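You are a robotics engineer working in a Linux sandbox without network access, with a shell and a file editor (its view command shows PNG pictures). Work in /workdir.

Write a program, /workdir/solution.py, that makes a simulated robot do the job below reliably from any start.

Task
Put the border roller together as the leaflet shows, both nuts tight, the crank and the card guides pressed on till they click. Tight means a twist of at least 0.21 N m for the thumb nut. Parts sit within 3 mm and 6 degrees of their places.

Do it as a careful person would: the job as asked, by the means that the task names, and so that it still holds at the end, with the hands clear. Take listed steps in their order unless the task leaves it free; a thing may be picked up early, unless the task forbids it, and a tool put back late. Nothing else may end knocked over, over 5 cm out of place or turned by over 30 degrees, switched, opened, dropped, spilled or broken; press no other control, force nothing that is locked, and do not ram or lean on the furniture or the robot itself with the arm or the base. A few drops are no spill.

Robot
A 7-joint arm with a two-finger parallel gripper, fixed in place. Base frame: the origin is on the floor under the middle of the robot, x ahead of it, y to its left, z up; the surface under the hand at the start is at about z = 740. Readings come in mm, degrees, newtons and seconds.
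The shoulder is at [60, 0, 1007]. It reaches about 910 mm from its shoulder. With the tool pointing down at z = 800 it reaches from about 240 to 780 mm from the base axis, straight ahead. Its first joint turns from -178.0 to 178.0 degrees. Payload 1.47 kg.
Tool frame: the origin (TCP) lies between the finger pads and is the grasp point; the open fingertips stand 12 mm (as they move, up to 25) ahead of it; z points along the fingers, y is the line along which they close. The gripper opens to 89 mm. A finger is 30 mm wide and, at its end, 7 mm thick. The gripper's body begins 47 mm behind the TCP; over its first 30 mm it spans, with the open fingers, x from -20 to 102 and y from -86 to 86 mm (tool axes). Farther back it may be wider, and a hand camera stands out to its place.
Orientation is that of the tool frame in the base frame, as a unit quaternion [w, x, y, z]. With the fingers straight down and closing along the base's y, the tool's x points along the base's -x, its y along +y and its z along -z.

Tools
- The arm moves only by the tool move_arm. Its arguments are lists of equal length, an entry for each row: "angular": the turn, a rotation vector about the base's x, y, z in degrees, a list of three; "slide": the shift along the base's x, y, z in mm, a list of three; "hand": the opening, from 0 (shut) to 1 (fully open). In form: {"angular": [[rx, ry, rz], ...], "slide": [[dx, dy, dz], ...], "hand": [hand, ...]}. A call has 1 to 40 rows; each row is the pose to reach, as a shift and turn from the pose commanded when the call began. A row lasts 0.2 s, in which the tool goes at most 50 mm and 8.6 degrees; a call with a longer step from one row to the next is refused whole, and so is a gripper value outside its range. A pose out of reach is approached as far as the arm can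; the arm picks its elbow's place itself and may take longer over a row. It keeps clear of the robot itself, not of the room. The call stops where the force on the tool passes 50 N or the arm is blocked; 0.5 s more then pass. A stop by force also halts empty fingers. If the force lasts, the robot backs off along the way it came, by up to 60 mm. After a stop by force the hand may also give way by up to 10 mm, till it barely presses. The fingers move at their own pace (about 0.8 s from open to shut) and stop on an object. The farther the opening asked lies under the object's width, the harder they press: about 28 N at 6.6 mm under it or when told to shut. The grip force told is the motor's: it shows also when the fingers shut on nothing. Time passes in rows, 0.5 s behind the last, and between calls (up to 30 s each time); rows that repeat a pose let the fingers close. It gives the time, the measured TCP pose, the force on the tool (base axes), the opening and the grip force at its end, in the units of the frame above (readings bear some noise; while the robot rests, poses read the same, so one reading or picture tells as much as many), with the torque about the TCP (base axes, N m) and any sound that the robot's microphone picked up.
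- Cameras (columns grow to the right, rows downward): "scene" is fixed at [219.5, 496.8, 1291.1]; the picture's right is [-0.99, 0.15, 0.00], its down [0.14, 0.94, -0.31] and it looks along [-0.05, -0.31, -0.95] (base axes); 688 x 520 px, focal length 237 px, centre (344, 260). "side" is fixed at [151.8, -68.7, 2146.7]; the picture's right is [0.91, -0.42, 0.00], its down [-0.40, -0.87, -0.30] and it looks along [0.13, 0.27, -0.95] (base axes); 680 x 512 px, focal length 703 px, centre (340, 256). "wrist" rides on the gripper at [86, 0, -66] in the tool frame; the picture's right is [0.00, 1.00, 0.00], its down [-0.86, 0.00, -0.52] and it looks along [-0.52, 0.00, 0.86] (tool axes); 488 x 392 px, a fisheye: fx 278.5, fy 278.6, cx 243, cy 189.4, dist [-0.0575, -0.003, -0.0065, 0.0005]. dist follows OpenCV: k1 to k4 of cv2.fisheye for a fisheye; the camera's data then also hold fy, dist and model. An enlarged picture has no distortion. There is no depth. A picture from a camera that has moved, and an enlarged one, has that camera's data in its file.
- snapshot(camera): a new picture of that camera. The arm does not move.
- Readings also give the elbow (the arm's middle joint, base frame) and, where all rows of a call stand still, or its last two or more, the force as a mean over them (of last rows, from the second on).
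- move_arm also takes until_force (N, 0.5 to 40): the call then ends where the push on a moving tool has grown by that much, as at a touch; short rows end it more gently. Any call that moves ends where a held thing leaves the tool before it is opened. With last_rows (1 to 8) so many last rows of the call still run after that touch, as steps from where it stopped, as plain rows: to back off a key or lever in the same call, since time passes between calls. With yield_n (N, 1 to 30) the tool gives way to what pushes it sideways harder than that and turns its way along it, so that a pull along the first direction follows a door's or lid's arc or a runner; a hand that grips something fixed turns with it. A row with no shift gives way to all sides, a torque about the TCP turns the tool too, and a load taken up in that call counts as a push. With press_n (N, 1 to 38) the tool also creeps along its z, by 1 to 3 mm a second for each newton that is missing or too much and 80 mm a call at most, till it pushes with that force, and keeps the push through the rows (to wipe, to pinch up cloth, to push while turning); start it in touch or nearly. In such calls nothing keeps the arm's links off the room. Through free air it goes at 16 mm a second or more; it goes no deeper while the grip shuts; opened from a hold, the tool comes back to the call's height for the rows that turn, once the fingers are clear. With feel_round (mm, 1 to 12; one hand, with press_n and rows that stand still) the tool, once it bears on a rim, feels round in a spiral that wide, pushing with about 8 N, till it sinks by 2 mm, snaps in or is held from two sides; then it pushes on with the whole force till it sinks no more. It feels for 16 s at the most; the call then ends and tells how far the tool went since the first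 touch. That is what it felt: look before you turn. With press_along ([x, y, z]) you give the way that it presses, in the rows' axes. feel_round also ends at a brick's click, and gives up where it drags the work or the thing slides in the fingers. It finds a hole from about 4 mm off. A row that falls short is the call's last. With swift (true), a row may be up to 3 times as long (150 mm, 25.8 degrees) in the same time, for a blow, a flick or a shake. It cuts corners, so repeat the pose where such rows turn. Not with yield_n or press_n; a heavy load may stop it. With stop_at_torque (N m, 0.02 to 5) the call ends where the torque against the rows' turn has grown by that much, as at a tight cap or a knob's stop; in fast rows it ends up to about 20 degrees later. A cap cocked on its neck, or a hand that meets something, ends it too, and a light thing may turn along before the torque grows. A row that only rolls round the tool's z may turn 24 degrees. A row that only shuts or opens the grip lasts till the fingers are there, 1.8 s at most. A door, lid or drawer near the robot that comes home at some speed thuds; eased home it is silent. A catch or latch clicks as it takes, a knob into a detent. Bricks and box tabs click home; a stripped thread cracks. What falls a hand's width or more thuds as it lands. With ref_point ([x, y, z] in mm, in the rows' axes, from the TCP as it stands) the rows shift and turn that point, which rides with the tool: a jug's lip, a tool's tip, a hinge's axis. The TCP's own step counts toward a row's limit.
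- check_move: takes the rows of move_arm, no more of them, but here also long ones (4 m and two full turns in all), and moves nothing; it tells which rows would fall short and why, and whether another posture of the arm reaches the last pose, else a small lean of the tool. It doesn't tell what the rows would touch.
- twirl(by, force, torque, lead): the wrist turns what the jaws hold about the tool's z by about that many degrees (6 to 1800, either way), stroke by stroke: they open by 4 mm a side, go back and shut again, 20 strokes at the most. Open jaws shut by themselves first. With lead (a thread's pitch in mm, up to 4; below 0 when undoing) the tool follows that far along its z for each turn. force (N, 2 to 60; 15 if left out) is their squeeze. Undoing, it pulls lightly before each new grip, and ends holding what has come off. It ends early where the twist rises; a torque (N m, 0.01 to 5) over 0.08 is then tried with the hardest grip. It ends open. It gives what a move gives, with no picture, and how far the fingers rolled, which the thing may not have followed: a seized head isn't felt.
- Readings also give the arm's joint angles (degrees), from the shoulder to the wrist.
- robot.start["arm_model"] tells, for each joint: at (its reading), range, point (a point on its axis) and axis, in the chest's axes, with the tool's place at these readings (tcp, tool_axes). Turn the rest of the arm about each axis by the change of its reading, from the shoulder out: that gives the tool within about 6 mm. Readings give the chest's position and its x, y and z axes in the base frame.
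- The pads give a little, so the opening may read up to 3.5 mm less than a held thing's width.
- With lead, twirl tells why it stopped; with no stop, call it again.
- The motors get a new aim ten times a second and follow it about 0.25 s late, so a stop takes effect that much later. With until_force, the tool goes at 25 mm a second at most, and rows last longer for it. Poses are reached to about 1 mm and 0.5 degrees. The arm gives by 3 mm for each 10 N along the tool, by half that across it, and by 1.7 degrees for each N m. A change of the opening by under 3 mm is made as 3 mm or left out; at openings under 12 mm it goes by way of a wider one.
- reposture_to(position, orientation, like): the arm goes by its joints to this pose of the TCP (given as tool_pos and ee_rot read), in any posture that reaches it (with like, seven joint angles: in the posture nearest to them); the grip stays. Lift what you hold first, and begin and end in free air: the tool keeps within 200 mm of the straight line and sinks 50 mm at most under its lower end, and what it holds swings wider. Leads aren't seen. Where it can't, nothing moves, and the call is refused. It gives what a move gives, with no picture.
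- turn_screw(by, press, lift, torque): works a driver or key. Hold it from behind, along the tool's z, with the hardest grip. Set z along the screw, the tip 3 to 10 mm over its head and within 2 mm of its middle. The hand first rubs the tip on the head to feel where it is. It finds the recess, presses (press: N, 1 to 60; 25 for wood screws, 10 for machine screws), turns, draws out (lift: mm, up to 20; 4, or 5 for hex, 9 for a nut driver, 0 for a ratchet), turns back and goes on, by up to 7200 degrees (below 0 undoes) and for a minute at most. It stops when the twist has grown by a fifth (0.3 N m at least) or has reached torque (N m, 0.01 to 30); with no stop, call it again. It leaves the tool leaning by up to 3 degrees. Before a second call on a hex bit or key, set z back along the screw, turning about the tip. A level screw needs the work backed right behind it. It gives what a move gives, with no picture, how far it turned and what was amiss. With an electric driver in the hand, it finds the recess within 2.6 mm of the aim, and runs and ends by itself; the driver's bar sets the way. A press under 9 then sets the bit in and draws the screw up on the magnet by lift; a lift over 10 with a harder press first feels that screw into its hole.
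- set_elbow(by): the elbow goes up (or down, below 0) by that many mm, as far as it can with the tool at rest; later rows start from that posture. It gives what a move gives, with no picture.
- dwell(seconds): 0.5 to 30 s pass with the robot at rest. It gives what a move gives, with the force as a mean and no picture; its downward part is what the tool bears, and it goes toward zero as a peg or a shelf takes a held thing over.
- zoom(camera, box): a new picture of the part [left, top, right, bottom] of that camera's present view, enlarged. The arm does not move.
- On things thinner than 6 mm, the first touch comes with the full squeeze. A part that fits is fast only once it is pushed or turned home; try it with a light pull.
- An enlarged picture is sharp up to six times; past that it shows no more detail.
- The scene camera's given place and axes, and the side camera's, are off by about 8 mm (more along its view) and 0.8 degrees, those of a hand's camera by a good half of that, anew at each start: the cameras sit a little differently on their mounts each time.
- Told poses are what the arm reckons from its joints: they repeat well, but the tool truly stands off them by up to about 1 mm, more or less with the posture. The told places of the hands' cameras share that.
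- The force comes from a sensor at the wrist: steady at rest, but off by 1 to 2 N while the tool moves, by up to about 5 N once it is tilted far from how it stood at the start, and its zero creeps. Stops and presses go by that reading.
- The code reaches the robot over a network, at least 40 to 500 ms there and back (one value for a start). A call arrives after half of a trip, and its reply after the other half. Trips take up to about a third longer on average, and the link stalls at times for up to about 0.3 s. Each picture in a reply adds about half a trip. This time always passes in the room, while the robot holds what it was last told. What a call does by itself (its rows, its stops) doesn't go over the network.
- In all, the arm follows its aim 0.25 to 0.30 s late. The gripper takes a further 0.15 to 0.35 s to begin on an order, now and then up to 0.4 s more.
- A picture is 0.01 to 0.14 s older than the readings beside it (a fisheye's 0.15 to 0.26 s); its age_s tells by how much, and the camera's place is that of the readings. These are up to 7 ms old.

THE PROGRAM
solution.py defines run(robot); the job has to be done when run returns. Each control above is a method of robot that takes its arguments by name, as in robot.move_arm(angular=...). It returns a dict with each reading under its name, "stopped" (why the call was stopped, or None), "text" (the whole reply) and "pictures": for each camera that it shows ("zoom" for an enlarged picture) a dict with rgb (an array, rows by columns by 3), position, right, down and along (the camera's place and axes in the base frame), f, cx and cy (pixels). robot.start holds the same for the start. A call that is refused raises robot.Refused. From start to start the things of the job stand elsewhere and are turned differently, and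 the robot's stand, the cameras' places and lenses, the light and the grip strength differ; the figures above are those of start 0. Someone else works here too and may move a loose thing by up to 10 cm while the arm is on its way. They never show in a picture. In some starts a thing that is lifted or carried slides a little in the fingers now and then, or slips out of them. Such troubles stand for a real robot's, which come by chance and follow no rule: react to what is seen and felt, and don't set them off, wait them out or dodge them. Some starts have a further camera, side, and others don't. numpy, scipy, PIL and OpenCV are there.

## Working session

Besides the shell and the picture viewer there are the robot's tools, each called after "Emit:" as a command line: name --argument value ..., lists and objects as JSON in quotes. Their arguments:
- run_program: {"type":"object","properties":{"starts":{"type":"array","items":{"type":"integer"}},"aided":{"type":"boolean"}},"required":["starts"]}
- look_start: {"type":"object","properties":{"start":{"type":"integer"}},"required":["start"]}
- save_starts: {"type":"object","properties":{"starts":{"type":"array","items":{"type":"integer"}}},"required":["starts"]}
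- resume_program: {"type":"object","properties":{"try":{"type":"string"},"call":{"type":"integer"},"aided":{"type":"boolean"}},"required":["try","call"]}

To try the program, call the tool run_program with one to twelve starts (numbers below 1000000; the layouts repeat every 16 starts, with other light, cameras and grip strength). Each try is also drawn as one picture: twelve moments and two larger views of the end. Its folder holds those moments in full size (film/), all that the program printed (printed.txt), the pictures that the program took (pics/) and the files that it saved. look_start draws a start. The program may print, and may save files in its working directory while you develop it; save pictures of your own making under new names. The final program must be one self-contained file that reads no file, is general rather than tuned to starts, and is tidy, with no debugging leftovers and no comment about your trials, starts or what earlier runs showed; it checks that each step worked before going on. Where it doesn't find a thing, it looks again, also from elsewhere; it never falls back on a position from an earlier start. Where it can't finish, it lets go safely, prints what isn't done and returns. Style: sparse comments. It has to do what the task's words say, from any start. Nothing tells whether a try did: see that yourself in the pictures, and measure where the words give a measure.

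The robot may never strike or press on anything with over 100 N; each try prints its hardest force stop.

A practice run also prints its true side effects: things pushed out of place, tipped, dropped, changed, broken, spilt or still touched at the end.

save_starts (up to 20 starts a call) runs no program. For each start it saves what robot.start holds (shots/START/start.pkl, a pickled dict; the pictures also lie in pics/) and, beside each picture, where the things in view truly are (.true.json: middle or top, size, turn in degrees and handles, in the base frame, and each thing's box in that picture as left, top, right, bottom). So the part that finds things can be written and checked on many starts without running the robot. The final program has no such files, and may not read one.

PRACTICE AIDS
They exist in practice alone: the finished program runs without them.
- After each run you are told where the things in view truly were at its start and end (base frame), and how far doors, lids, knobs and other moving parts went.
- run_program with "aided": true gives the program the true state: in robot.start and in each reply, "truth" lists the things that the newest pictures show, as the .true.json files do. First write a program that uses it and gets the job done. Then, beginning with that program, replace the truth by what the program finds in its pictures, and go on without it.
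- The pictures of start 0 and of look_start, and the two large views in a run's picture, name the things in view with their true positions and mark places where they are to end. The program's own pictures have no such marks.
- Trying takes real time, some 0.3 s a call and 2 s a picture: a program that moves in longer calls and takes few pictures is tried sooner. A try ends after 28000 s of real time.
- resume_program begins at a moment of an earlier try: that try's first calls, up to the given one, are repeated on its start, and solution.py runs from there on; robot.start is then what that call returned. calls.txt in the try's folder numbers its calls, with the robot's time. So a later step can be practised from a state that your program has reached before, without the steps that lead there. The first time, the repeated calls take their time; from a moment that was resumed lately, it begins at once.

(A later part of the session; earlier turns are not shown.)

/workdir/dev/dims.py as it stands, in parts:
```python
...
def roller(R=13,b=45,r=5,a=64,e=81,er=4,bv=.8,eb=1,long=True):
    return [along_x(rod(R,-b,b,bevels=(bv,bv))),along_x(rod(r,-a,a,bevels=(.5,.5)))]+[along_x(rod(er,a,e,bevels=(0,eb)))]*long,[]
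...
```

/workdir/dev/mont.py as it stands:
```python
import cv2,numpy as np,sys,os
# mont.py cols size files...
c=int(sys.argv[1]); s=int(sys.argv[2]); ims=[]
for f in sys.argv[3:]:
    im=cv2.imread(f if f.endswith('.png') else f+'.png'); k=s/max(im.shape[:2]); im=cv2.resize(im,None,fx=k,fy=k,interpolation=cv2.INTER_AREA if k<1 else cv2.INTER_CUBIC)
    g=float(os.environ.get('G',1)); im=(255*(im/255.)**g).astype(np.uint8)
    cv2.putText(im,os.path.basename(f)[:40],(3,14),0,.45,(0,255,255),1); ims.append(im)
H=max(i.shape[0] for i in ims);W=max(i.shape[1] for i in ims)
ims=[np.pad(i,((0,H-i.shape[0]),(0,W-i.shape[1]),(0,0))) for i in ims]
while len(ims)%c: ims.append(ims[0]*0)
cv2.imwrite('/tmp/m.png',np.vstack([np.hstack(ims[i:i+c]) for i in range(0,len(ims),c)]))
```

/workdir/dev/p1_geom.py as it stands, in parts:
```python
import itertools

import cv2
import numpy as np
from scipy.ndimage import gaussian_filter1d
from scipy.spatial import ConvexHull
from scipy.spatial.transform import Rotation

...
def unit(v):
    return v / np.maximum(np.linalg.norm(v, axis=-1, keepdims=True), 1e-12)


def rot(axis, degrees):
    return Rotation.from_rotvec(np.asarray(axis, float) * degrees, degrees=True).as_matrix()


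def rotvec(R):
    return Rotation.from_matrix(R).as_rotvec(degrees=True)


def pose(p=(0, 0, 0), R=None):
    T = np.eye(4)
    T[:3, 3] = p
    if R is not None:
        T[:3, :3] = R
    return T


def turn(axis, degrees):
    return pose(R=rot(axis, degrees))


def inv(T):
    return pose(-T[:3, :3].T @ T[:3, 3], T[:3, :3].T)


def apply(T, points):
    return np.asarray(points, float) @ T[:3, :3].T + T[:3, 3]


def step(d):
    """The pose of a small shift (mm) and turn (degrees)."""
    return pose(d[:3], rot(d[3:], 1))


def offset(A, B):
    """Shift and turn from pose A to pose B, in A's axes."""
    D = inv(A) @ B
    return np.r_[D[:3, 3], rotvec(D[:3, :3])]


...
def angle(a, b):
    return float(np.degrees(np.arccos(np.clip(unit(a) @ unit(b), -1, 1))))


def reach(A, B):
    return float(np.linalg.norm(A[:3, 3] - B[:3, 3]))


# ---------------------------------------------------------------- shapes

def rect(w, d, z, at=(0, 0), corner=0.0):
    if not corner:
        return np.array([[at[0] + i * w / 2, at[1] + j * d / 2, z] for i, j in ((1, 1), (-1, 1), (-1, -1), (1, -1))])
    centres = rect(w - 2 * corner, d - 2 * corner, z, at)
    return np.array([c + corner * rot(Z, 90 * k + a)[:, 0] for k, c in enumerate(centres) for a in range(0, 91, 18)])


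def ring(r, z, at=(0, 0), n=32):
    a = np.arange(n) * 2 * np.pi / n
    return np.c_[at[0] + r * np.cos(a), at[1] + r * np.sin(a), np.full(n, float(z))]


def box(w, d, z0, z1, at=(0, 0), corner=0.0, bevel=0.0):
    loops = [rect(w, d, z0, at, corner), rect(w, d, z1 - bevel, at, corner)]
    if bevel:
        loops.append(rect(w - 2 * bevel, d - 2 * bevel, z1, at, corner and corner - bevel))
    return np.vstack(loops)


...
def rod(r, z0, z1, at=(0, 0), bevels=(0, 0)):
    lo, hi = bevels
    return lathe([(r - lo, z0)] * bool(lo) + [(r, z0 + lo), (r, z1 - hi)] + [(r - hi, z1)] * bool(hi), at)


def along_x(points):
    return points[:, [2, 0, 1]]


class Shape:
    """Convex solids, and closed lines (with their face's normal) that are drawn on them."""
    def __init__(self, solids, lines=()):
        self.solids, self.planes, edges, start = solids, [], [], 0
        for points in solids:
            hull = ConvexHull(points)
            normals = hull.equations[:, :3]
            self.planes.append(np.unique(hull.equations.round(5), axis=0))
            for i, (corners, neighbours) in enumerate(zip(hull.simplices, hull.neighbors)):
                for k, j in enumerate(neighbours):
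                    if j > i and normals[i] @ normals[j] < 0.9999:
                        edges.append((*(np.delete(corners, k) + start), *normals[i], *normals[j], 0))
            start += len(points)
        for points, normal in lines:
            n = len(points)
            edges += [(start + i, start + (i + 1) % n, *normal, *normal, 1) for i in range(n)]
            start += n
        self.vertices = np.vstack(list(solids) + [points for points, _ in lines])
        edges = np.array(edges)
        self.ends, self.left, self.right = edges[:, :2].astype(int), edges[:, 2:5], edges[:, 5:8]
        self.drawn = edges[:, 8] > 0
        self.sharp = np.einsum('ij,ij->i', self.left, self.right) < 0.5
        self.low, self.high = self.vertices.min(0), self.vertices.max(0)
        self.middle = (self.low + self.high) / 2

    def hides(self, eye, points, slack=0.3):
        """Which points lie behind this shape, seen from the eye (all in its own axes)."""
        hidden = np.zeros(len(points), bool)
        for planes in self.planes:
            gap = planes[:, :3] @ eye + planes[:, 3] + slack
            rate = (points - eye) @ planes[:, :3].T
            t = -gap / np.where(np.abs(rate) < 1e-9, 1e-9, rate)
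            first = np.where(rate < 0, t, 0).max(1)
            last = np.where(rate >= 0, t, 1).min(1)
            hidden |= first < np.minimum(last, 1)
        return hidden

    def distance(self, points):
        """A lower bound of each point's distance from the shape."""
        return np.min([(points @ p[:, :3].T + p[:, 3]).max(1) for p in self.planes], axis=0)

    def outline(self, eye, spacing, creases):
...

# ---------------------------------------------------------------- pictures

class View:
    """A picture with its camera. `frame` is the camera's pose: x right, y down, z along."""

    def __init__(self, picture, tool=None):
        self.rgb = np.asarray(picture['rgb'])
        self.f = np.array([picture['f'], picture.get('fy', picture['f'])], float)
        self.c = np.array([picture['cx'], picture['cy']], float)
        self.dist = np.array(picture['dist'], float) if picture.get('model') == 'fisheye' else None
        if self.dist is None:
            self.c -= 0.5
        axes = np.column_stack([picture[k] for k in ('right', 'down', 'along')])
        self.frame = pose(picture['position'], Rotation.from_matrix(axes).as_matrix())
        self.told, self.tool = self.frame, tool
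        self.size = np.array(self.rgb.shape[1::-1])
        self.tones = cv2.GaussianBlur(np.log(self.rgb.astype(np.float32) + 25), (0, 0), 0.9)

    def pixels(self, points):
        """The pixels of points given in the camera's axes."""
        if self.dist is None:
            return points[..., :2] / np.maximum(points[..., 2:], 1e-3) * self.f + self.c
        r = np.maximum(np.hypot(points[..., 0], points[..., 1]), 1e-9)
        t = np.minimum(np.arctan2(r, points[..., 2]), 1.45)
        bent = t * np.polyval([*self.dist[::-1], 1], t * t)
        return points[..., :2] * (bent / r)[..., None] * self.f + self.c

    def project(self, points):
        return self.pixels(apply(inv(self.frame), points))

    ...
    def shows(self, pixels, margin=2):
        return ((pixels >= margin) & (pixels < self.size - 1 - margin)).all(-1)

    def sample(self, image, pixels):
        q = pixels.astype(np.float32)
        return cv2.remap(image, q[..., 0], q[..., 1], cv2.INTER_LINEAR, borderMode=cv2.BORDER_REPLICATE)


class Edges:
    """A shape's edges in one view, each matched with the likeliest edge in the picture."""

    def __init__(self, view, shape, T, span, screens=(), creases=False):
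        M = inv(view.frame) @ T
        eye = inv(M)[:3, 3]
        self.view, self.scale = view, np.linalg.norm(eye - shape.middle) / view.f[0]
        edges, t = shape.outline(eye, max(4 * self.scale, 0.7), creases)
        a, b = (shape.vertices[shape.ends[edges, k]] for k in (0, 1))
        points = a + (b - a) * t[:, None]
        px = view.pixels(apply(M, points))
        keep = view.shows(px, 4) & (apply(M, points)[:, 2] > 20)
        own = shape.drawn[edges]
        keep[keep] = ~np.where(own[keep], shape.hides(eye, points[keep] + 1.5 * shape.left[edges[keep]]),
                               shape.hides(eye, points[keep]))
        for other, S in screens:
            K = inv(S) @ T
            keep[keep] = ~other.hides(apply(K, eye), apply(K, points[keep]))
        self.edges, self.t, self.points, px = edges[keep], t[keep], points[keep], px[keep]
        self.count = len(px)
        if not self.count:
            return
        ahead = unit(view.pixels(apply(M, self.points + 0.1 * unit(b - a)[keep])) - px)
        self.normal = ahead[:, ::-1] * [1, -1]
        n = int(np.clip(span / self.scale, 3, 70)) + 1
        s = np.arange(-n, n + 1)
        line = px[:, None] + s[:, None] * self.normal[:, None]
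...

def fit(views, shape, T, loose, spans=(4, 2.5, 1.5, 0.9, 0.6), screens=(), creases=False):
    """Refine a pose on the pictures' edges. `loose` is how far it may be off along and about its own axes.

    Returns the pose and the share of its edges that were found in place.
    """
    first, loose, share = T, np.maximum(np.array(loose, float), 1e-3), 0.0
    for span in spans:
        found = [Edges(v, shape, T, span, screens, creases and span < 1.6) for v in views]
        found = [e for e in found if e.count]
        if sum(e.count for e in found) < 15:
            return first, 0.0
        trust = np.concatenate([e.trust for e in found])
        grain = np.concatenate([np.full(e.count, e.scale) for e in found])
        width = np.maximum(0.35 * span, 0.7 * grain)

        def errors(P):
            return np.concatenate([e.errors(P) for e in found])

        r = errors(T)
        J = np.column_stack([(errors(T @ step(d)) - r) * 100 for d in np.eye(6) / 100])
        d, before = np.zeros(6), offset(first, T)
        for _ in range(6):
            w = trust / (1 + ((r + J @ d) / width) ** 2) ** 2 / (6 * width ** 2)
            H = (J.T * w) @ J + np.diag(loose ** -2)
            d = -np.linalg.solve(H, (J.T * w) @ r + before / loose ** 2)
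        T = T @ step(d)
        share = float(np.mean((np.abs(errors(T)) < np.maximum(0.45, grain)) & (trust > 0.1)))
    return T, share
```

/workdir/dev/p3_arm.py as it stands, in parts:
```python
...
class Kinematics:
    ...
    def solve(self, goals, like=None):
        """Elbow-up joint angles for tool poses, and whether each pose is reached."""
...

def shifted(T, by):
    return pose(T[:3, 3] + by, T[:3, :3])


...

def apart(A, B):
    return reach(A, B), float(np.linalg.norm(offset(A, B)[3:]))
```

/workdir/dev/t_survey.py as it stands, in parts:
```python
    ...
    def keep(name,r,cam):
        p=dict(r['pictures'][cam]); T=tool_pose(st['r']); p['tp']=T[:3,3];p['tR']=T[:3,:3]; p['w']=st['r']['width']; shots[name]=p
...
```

```bash
cd /workdir; python3 - <<'E'
s=open('dev/p1_geom.py').read()
i=s.index('# ---------------------------------------------------------------- pictures')
g,v=s[:i],s[i:]
g=g.replace('''import itertools

import cv2
import numpy as np
from scipy.ndimage import gaussian_filter1d
from scipy.spatial import ConvexHull
''','''"""Assembles the border roller.

Every part is a small 3-D model that is matched to the hand camera's pictures: on the table, in the
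fingers and in its place. Lengths are in mm, angles in degrees, poses are 4 x 4 matrices.
"""
from functools import cached_property, lru_cache
from itertools import product

import cv2
import numpy as np
from scipy.optimize import least_squares
from scipy.spatial import ConvexHull
''')
g=g.replace('''# ---------------------------------------------------------------- shapes
''','''def apart(A, B):
    return reach(A, B), float(np.linalg.norm(offset(A, B)[3:]))


def shifted(T, by):
    return pose(T[:3, 3] + by, T[:3, :3])


def between(A, B, t):
    return pose(A[:3, 3] + t * (B[:3, 3] - A[:3, 3]), rot(rotvec(B[:3, :3] @ A[:3, :3].T), t) @ A[:3, :3])


def swing(a, b):
    """The least rotation that takes direction a to direction b."""
    axis = np.cross(a, b)
    if np.linalg.norm(axis) < 1e-6:
        axis = np.cross(a, Y if abs(a[1]) < 0.9 else X)
    return rot(unit(axis), angle(a, b))


def about(point, R):
    return pose(point - R @ point, R)


# ---------------------------------------------------------------- shapes
''')
g=g.replace("self.solids, self.planes, edges, start = solids, [], [], 0","self.solids, self.lines, self.planes, edges, start = list(solids), list(lines), [], [], 0")
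g=g.replace("        self.middle = (self.low + self.high) / 2\n","""        self.middle = (self.low + self.high) / 2
        self.radius = np.linalg.norm(self.vertices - self.middle, axis=1).max()

    @cached_property
    def skin(self):
        \"\"\"Points all over the surface, about 3 mm apart (more on large things).\"\"\"
        pitch, points = max(3.0, self.radius / 36), []
        for solid in self.solids:
            for corners in solid[ConvexHull(solid).simplices]:
                n = int(np.ptp(corners, axis=0).max() * 1.5 / pitch) + 2
                a, b = np.triu_indices(n)
                points.append(np.c_[a, b - a, n - 1 - b] @ corners / (n - 1))
        points = np.vstack(points)
        return points[np.unique((points / pitch).round(), axis=0, return_index=True)[1]]
""")
g=g.replace('''    def distance(self, points):
        """A lower bound of each point's distance from the shape."""
        return np.min([(points @ p[:, :3].T + p[:, 3]).max(1) for p in self.planes], axis=0)
''','''    def touches(self, points, margin):
        points = points[((points > self.low - margin) & (points < self.high + margin)).all(1)]
        return any(((points @ p[:, :3].T + p[:, 3]).max(1) < margin).any() for p in self.planes)
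''')
g=g.rstrip()+'''


def joined(items):
    """One shape from (shape, pose) pairs."""
    return Shape([apply(T, solid) for shape, T in items for solid in shape.solids],
                 [(apply(T, line), T[:3, :3] @ normal) for shape, T in items for line, normal in shape.lines])
'''
open('dev/p1_geom.py','w').write(g)
open('dev/old_vis.py','w').write(v)
E
cat > dev/p2_parts.py <<'E'
# ---------------------------------------------------------------- the kit

SIDES = (-1, 1)
POST_X, POST_Y, POST_TOP = 55.0, 17.0, 105.0
DECK, BLOCK, NOTCH, PAD, BRIDGE, TABLE, SLOT_DEPTH = 18.0, 27.0, 15.6, 8.0, 12.0, 40.0, 6.0
MAT = 6.0


def finger_reach(width):
    """How far the fingertips stand ahead of the TCP."""
    return np.sqrt(55 ** 2 - (width / 2 - 8.9) ** 2) - 29.8


@lru_cache(None)
def hand_shape(width):
    tip, solids = finger_reach(width), []
    for side in SIDES:
        for half, corners in (
                (15, [(0, 0), (7, 0), (7, 17), (0, 17)]),
                (15, [(0, 16), (13, 16), (14, 37), (0, 37)]),
                (18, [(2, 36), (15, 36), (46, 62), (52, 80), (36, 90), (-2, 72)])):
            solids.append(np.array([[x, side * (width / 2 + out), tip - back]
                                    for out, back in corners for x in (-half, half)]))
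    solids += [np.vstack([rect(46, 100, -49), rect(58, 106, -85), rect(78, 96, -150)]),
               box(84, 112, -250, -150, corner=38), box(26, 46, -144, -83, (-45, 0)),
               box(36, 32, -96, -48, (87, 0)), np.vstack([rect(24, 14, -75, (84, 0)), rect(24, 14, -132, (38, 0))])]
    return Shape(solids)


def hand(width):
    return hand_shape(round(width))


def grip_pose(point, closing, approach, width, depth, aside=0.0):
    """The tool pose that has `point` at `depth` behind the fingertips and `aside` of the pads' middle."""
    R = np.column_stack([np.cross(closing, approach), closing, approach])
    return pose(np.asarray(point, float) - R @ [aside, 0, finger_reach(width) - depth], R)


def patch(*ranges):
    return np.array(list(product(*(np.linspace(a, b, int((b - a) / 1.5) + 1) for a, b in ranges))))


class Kind:
    """A kind of part.

    rests: the directions that can point up when it lies still, the one that it is taken from first.
    faces: (closing axis, width, points between the two faces) for any grip that only moves it.
    grips: (point, closing axis, approach, width, depth) for the grips that it is mounted with.
    """

    def __init__(self, name, shape, colour, rests, faces=(), grips=(), mirror=True, spin=None, coloured=None):
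        self.name, self.shape, self.colour, self.faces, self.spin = name, shape, colour, faces, spin
        self.coloured = shape if coloured is None else Shape([shape.solids[coloured]])
        self.twins = [np.eye(4), turn(Z, 180)] if mirror else [np.eye(4)]
        normals = -ConvexHull(np.vstack(shape.solids)).equations[:, :3]
        ups = [up if spin is not None else normals[(normals @ up).argmax()] for up in rests]
        self.rests = [swing(up, Z) for up in ups]
        self.grips = [(grip_pose(point, side * closing, approach, width, depth), width)
                      for point, closing, approach, width, depth in grips for side in SIDES]

    def tidy(self, T):
        """The same placing, with a round part spun so that its y axis lies level."""
        if self.spin is None or abs(T[2, :3] @ self.spin) > 0.9:
            return T
        up = T[2, :3] - self.spin * (T[2, :3] @ self.spin)
        wanted = Z if self.spin[0] else X
        return T @ turn(self.spin, np.degrees(np.arctan2(np.cross(wanted, up) @ self.spin, wanted @ up)))

    def variants(self, T):
        T = self.tidy(T)
        if self.spin is not None and abs(T[2, :3] @ self.spin) > 0.9:
            return [T @ turn(self.spin, a) for a in range(0, 360, 20)]
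        return [T @ S for S in self.twins]

    def rest_of(self, T):
        """The nearest rest, the twin of the pose that is nearest to it, and the tilt from it."""
        tilt, rest, k = min((angle((self.tidy(T) @ S)[2, :3], R[2]), i, k)
                            for i, R in enumerate(self.rests) for k, S in enumerate(self.twins))
        return rest, self.tidy(T) @ self.twins[k], tilt

    def lying(self, rest, yaw, place):
        """The pose at rest with the part's middle over a place on a surface."""
        R = rot(Z, yaw) @ self.rests[rest]
        middle = R @ self.shape.middle
        return pose(np.asarray(place) - [middle[0], middle[1], (self.shape.vertices @ R[2]).min()], R)

    def middle(self, T):
        return apply(T, self.shape.middle)

    def bottom(self, T):
        return apply(T, self.shape.vertices)[:, 2].min()

    def miss(self, T, goal):
        """The distance and angle between two poses, symmetry aside."""
        if self.spin is None:
            return min(((reach(T, goal), apart(T @ S, goal)[1]) for S in self.twins), key=lambda m: m[1])
        return reach(T, goal), min(angle((T @ S)[:3, :3] @ self.spin, goal[:3, :3] @ self.spin) for S in self.twins)


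def holes(radius, z, places):
    return [(ring(radius, z, at), Z) for at in places]


def table_kind(name, colour, lines):
    solids = [box(86, 44, TABLE - 5.5, TABLE, bevel=0.4)] + [box(5, 36, 0, TABLE - 5.5, (i * 36, 0)) for i in SIDES]
    return Kind(name, Shape(solids, lines), colour, [Z, X, Y, -Z],
                [(Y, 44, patch((-43, 43), (0, 0), (34.5, 40)))], [((0, 0, TABLE), Y, -Z, 44, 9)])


def roller_kind(name, colour, long):
    solids = [rod(13, -46, 46, bevels=(1, 1)), rod(5, -64, 64, bevels=(0.5, 0.5))] + [rod(3.9, 64, 81, bevels=(0, 1.2))] * long
    return Kind(name, Shape([along_x(s) for s in solids]), colour, [Z], [(Y, 26, patch((-25, 25), (0, 0), (0, 0)))],
                [((0, 0, 0), Y, -Z, 26, 7)], mirror=not long, spin=X, coloured=0)


POSTS = [(0, j * POST_Y) for j in SIDES]
CORNERS = [(i * POST_X, j * POST_Y) for i in SIDES for j in SIDES]
GUIDE_HOLES = [(i * 24, 0) for i in SIDES]

BASE = Kind('base', Shape(
    [box(140, 176, 0.6, DECK, corner=4.4, bevel=0.5)]
    + [rod(3.9, DECK, POST_TOP if x * y > 0 else 89.4, (x, y), (0, 1.2)) for x, y in CORNERS],
    [(rect(6.2, 37.3, DECK, (i * 36, j * 54)), Z) for i in SIDES for j in SIDES]
    + [(rect(120.4, 5.2, DECK + 0.2, (0, -82.6)), Z)]), 'purple', [Z], mirror=False, coloured=0)
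BLOCKS = Kind('bearing block', Shape(
    [box(16, 50, 0, NOTCH)] + [box(16, 19.6, NOTCH, BLOCK, (0, j * 15.2), bevel=1.1) for j in SIDES],
    holes(4.4, BLOCK - 1.1, POSTS)), 'yellow', [Z, X, Y, -Z],
    [(Y, 50, patch((-8, 8), (0, 0), (0, 26))), (X, 16, patch((0, 0), (-25, 25), (0, 26)))],
    [((0, 0, BLOCK), Y, -Z, 50, 9), ((0, 0, BLOCK), X, -Z, 16, 10)])
PADS = Kind('pressure pad', Shape([box(16, 50, 0, PAD, bevel=1)], holes(4.4, PAD - 1, POSTS)), 'red', [Z, X, -Z],
            [(Y, 50, patch((-8, 8), (0, 0), (0, 7))), (X, 16, patch((0, 0), (-25, 25), (0, 7)))],
            [((0, 0, PAD), Y, -Z, 50, 6.5)])
TOP = Kind('top bridge', Shape([box(130, 50, 0, BRIDGE, corner=4.3, bevel=1.1)], holes(4.5, BRIDGE - 1.1, CORNERS)),
           'purple', [Z], [(Y, 50, patch((-25, 25), (0, 0), (0, 11)))], [((0, 0, BRIDGE), Y, -Z, 50, 9.5)])
FEED = table_kind('feed table', 'white', holes(3.2, TABLE, GUIDE_HOLES))
EXIT = table_kind('exit table', 'teal', [])
PLAIN = roller_kind('plain roller', 'black', False)
DOTTED = roller_kind('dotted roller', 'dotted', True)
NUTS = Kind('thumb nut', Shape([rod(8, 0, 8), rod(15.3, 8, 18, bevels=(1.2, 1.2))], holes(4.8, 18, [(0, 0)])),
            'black', [Z, X, -Z], [(Y, 30, patch((0, 0), (0, 0), (9, 17)))], [((0, 0, 18), Y, -Z, 30, 10)],
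            mirror=False, spin=Z)
GUIDES = Kind('card guide', Shape([rod(7, 0, 16, bevels=(0.7, 0.7)), rod(3, -6, 0, bevels=(1, 0))]), 'yellow', [X, -Z],
              [(Y, 14, patch((0, 0), (0, 0), (0.7, 15.3)))], mirror=False, spin=Z)
CRANK = Kind('crank', Shape(
    [along_x(s) for s in (rod(9, 0, 16), np.vstack([rod(9, 16, 23), rod(8.9, 16, 23, (40, 0))]),
                          rod(8.9, 23, 55, (40, 0), (0, 2)))], [(along_x(ring(4.3, 0)), -X)]),
    'purple', [Z, -Z], [(Y, 58, patch((10, 32), (20, 20), (0, 0)))],
    [((26, 20, 0), Y, side * Z, 58, 6.5) for side in SIDES], mirror=False, coloured=2)
GUIDES.grips = [(shifted(grip_pose((0, 0, 0), Y, rot(Y, lean) @ -Z, 14, 0, 15), [0, 0, 0]), 14) for lean in ()]

KIT = {BLOCKS: 4, PADS: 2, TOP: 1, FEED: 1, EXIT: 1, PLAIN: 1, DOTTED: 1, NUTS: 2, GUIDES: 2, CRANK: 1}
LEAFLET = Shape([np.array([[i * 211.3, y, z] for i in SIDES for y, z in ((0, 1), (150, 263), (200, 1))])])


class Thing:
    def __init__(self, kind, T, merit=0.0):
        self.kind, self.T, self.merit = kind, T, merit

    @property
    def middle(self):
        return self.kind.middle(self.T)
E
python3 - <<'E'
v=open('/workdir/dev/old_vis.py').read()
v=v[:v.index('def fit(')]
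a=v.index('    def __init__(self, picture, tool=None):'); b=v.index('    def pixels(')
v=v[:a]+'''    def __init__(self, picture, tool=None, width=0.0):
        self.rgb = np.asarray(picture['rgb'])
        self.f = np.array([picture['f'], picture.get('fy', picture['f'])], float)
        self.c = np.array([picture['cx'], picture['cy']], float)
        self.dist = np.array(picture['dist'], float) if picture.get('model') == 'fisheye' else None
        if self.dist is None:
            self.c -= 0.5
        axes = np.column_stack([picture[k] for k in ('right', 'down', 'along')])
        self.frame = self.told = pose(picture['position'], Rotation.from_matrix(axes).as_matrix())
        self.tool, self.screens = tool, [] if tool is None else [(hand(width), tool)]
        self.size = np.array(self.rgb.shape[1::-1])
        self.tones = cv2.GaussianBlur(np.log(self.rgb.astype(np.float32) + 25), (0, 0), 0.9)
        self.masks = None

    def mounted(self, mount):
        """The camera's pose, given its place in the tool and the turn of its axes from the told ones."""
        R = self.tool[:3, :3]
        return pose(apply(self.tool, mount[:3]), rot(R @ mount[3:], 1) @ self.told[:3, :3])

'''+v[b:]
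v=v.replace('''

class Edges:''','''
    def blocked(self, points, screens, slack=0.3):
        hidden = np.zeros(len(points), bool)
        for shape, T in [*self.screens, *screens]:
            K = inv(T)
            hidden |= shape.hides(apply(K, self.frame[:3, 3]), apply(K, points), slack)
        return hidden

    def classify(self, grey):
        """Sort the pixels by colour, against the grey of the mat."""
        smooth = cv2.GaussianBlur(self.rgb.astype(np.float32), (0, 0), 1.0)
        h, s, v = cv2.split(cv2.cvtColor(smooth / np.float32(grey), cv2.COLOR_RGB2HSV))
        lit = v > 0.22
        masks = {
            'purple': lit & (h > 258) & (h < 322) & (s > 0.22),
            'red': lit & ((h < 15) | (h > 352)) & (s > 0.55),
            'teal': lit & (h > 160) & (h < 210) & (s > 0.3),
            'yellow': lit & (h > 33.5) & (h < 62) & (s > 0.42),
            'white': (s < 0.17) & (v > 1.55),
            'black': (v < 0.58) & ((s < 0.25) | ~lit),
            'mat': (s < 0.17) & (v > 0.55) & (v < 1.38),
            'gaudy': (v > 0.4) & (s > 0.24),
            'dotted': (s < 0.25)}
        self.masks = {name: mask.astype(np.uint8) for name, mask in masks.items()}
        self.value = v


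class Edges:''')
v=v.replace('''        for other, S in screens:
            K = inv(S) @ T
            keep[keep] = ~other.hides(apply(K, eye), apply(K, points[keep]))
''','''        keep[keep] = ~view.blocked(apply(T, points[keep]), screens)
''')
v=v.replace("        self.view, self.scale = view, np.linalg.norm(eye - shape.middle) / view.f[0]","        self.view, self.scale = view, np.linalg.norm(shape.vertices - eye, axis=1).mean() / view.f[0]")
v=v.replace("        h, s, v = cv2","        h, s, v = cv2")
v+='''def fit(views, shape, T, loose, span=4.0, screens=(), axes=None):
    """Refine a pose on the pictures' edges; returns it with the share of its edges that were found in place.

    `loose` is how far it may be off along and about `axes` (those of the room at its middle if left out).
    """
    first = pose(apply(T, shape.middle)) if axes is None else axes
    A, K, loose, share = first, inv(first) @ T, np.array(loose, float), 0.0
    for span in np.geomspace(span, 0.6, int(3 * np.log(span / 0.6)) + 2):
        found = [e for e in (Edges(v, shape, A @ K, span, screens) for v in views) if e.count]
        if sum(e.count for e in found) < 15:
            return T, 0.0
        trust = np.concatenate([e.trust for e in found])
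        grain = np.concatenate([np.full(e.count, e.scale) for e in found])
        width = np.maximum(0.35 * span, 0.7 * grain)

        def errors(P):
            return np.concatenate([e.errors(P @ K) for e in found])

        r = errors(A)
        J = np.column_stack([(errors(A @ step(d)) - r) * 100 for d in np.eye(6) / 100])
        d, before = np.zeros(6), offset(first, A)
        for _ in range(6):
            w = trust / (1 + ((r + J @ d) / width) ** 2) ** 2 / (6 * width ** 2)
            d = -np.linalg.solve((J.T * w) @ J + np.diag(loose ** -2), (J.T * w) @ r + before / loose ** 2)
        A = A @ step(d)
        share = float(np.mean((np.abs(errors(A)) < np.maximum(0.4, 0.8 * grain)) & (trust > 0.1)))
    return A @ K, share


def calibrate(views, poses, mount):
    """The hand camera's mounting and the base's pose, from views in which the base was fitted one by one."""
    found = [Edges(view, BASE.shape, T, 0.8) for view, T in zip(views, poses)]

    def errors(x):
        T = poses[0] @ step(x[6:])
        edges = [e.errors(T, e.view.mounted(mount + x[:6])) * e.trust for e in found]
        return np.concatenate(edges + [x[:6] / [30, 30, 30, 3, 3, 3]])

    x = least_squares(errors, np.zeros(12), loss='soft_l1', f_scale=0.3).x
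    return mount + x[:6], poses[0] @ step(x[6:]), float(np.median(np.abs(errors(x))))
'''
open('/workdir/dev/p3_vis.py','w').write(v)
s=open('/workdir/dev/p3_arm.py').read(); s=s[:s.index('def shifted')].rstrip()+'\n'
open('/workdir/dev/p4_arm.py','w').write(s)
E
rm dev/p3_arm.py; cat > dev/off.py <<'E'
import pickle,sys,time,glob,json
src=''.join(open(f).read()+'\n\n' for f in sorted(glob.glob('/workdir/dev/p[0-9]_*.py')))
open('/tmp/sol_off.py','w').write(src); sys.path.insert(0,'/tmp')
from sol_off import *
np.set_printoptions(suppress=True,linewidth=170,precision=2)
def load(r):
    return {k:View(p,pose(p['tp'],p['tR']),p.get('w',88.7)) for k,p in pickle.load(open(f'/workdir/runs/{r}/shots.pkl','rb')).items()}
def overlay(v,items,g=.7,screens=()):
    im=(255*(v.rgb[...,::-1]/255.)**g).astype(np.uint8).copy()
    for sh,T in items:
        e=Edges(v,sh,T,1,screens)
        if e.count:
            for q in v.project(apply(T,e.points)): cv2.circle(im,(int(q[0]*16),int(q[1]*16)),10,(0,255,0),-1,cv2.LINE_AA,4)
    return im
def P(x,y,yaw,z=746): return pose([x,y,z],rot(Z,yaw))
M0=np.array([86,0,-65.5,0,0,0.])
E
cat > /tmp/a.py <<'E'
import sys; sys.path.insert(0,'/workdir/dev')
from off import *
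out=[]
for s in (1,2,4,10,15):
    V=load(f'008_start{s}'); st=pickle.load(open(f'runs/008_start{s}/start.pkl','rb'))
    b=[t for t in st['truth'] if t['name']=='roller base'][0]; T0=P(*b['centre'][:2],b['yaw'])
    cv=[v for k,v in V.items() if k[0]=='c']; Ts=[];sh=[]; t=time.time()
    for v in cv:
        v.frame=v.mounted(M0); T,q=fit([v],BASE.shape,T0,[8,8,5,1,1,3],12); Ts.append(T); sh.append(q)
    m,T,e=calibrate(cv,Ts,M0); print(s,np.array(sh),m,'base',offset(T0,T),'%.2f %.1fs'%(e,time.time()-t))
    for v in V.values(): v.frame=v.mounted(m)
    print('   ',[np.round(offset(T,fit([v],BASE.shape,T,[1,1,1,.05,.05,.5],1.5)[0])[[0,1,2,5]],1).tolist() for v in cv])
    pickle.dump((m,T),open(f'runs/008_start{s}/cal.pkl','wb'))
    v=V['z_2']; q=v.project(apply(T,ring(125,0,n=200))); v.classify(np.median(v.sample(v.rgb,q[v.shows(q)][None])[0],0))
    im=np.zeros_like(v.rgb)
    for k,c in dict(mat=(90,90,90),gaudy=(40,80,130),purple=(200,0,200),red=(0,0,255),teal=(200,200,0),yellow=(0,255,255),white=(255,255,255),black=(255,0,0)).items(): im[v.masks[k]>0]=c
    cv2.imwrite(f'/tmp/k{s}.png',im); cv2.imwrite(f'/tmp/i{s}.png',v.rgb[...,::-1])
E
python3 /tmp/a.py; cd /tmp;  python3 /workdir/dev/mont.py 4 488 k1 k2 k10 k15 i1 i2 i10 i15
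```

```text
Traceback (most recent call last):
  File "/tmp/a.py", line 10, in <module>
    m,T,e=calibrate(cv,Ts,M0); print(s,np.array(sh),m,'base',offset(T0,T),'%.2f %.1fs'%(e,time.time()-t))
          ~~~~~~~~~^^^^^^^^^^
  File "/tmp/sol_off.py", line 540, in calibrate
    x = least_squares(errors, np.zeros(12), loss='soft_l1', f_scale=0.3).x
        ~~~~~~~~~~~~~^^^^^^^^^^^^^^^^^^^^^^^^^^^^^^^^^^^^^^^^^^^^^^^^^^^
  File "/tmp/sol_off.py", line 537, in errors
    edges = [e.errors(T, e.view.mounted(mount + x[:6])) * e.trust for e in found]
             ~~~~~~~~^^^^^^^^^^^^^^^^^^^^^^^^^^^^^^^^^^
  File "/tmp/sol_off.py", line 499, in errors
    return ((self.view.pixels(apply(M, self.points)) - self.target) * self.normal).sum(1) * self.scale
                                                       ^^^^^^^^^^^
AttributeError: 'Edges' object has no attribute 'target'
[ WARN:0@0.011] global loadsave.cpp:275 findDecoder imread_('k1.png'): can't open/read file: check file path/integrity
Traceback (most recent call last):
  File "/workdir/dev/mont.py", line 5, in <module>
    im=cv2.imread(f if f.endswith('.png') else f+'.png'); k=s/max(im.shape[:2]); im=cv2.resize(im,None,fx=k,fy=k,interpolation=cv2.INTER_AREA if k<1 else cv2.INTER_CUBIC)
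                                                                  ^^^^^^^^
AttributeError: 'NoneType' object has no attribute 'shape'
```

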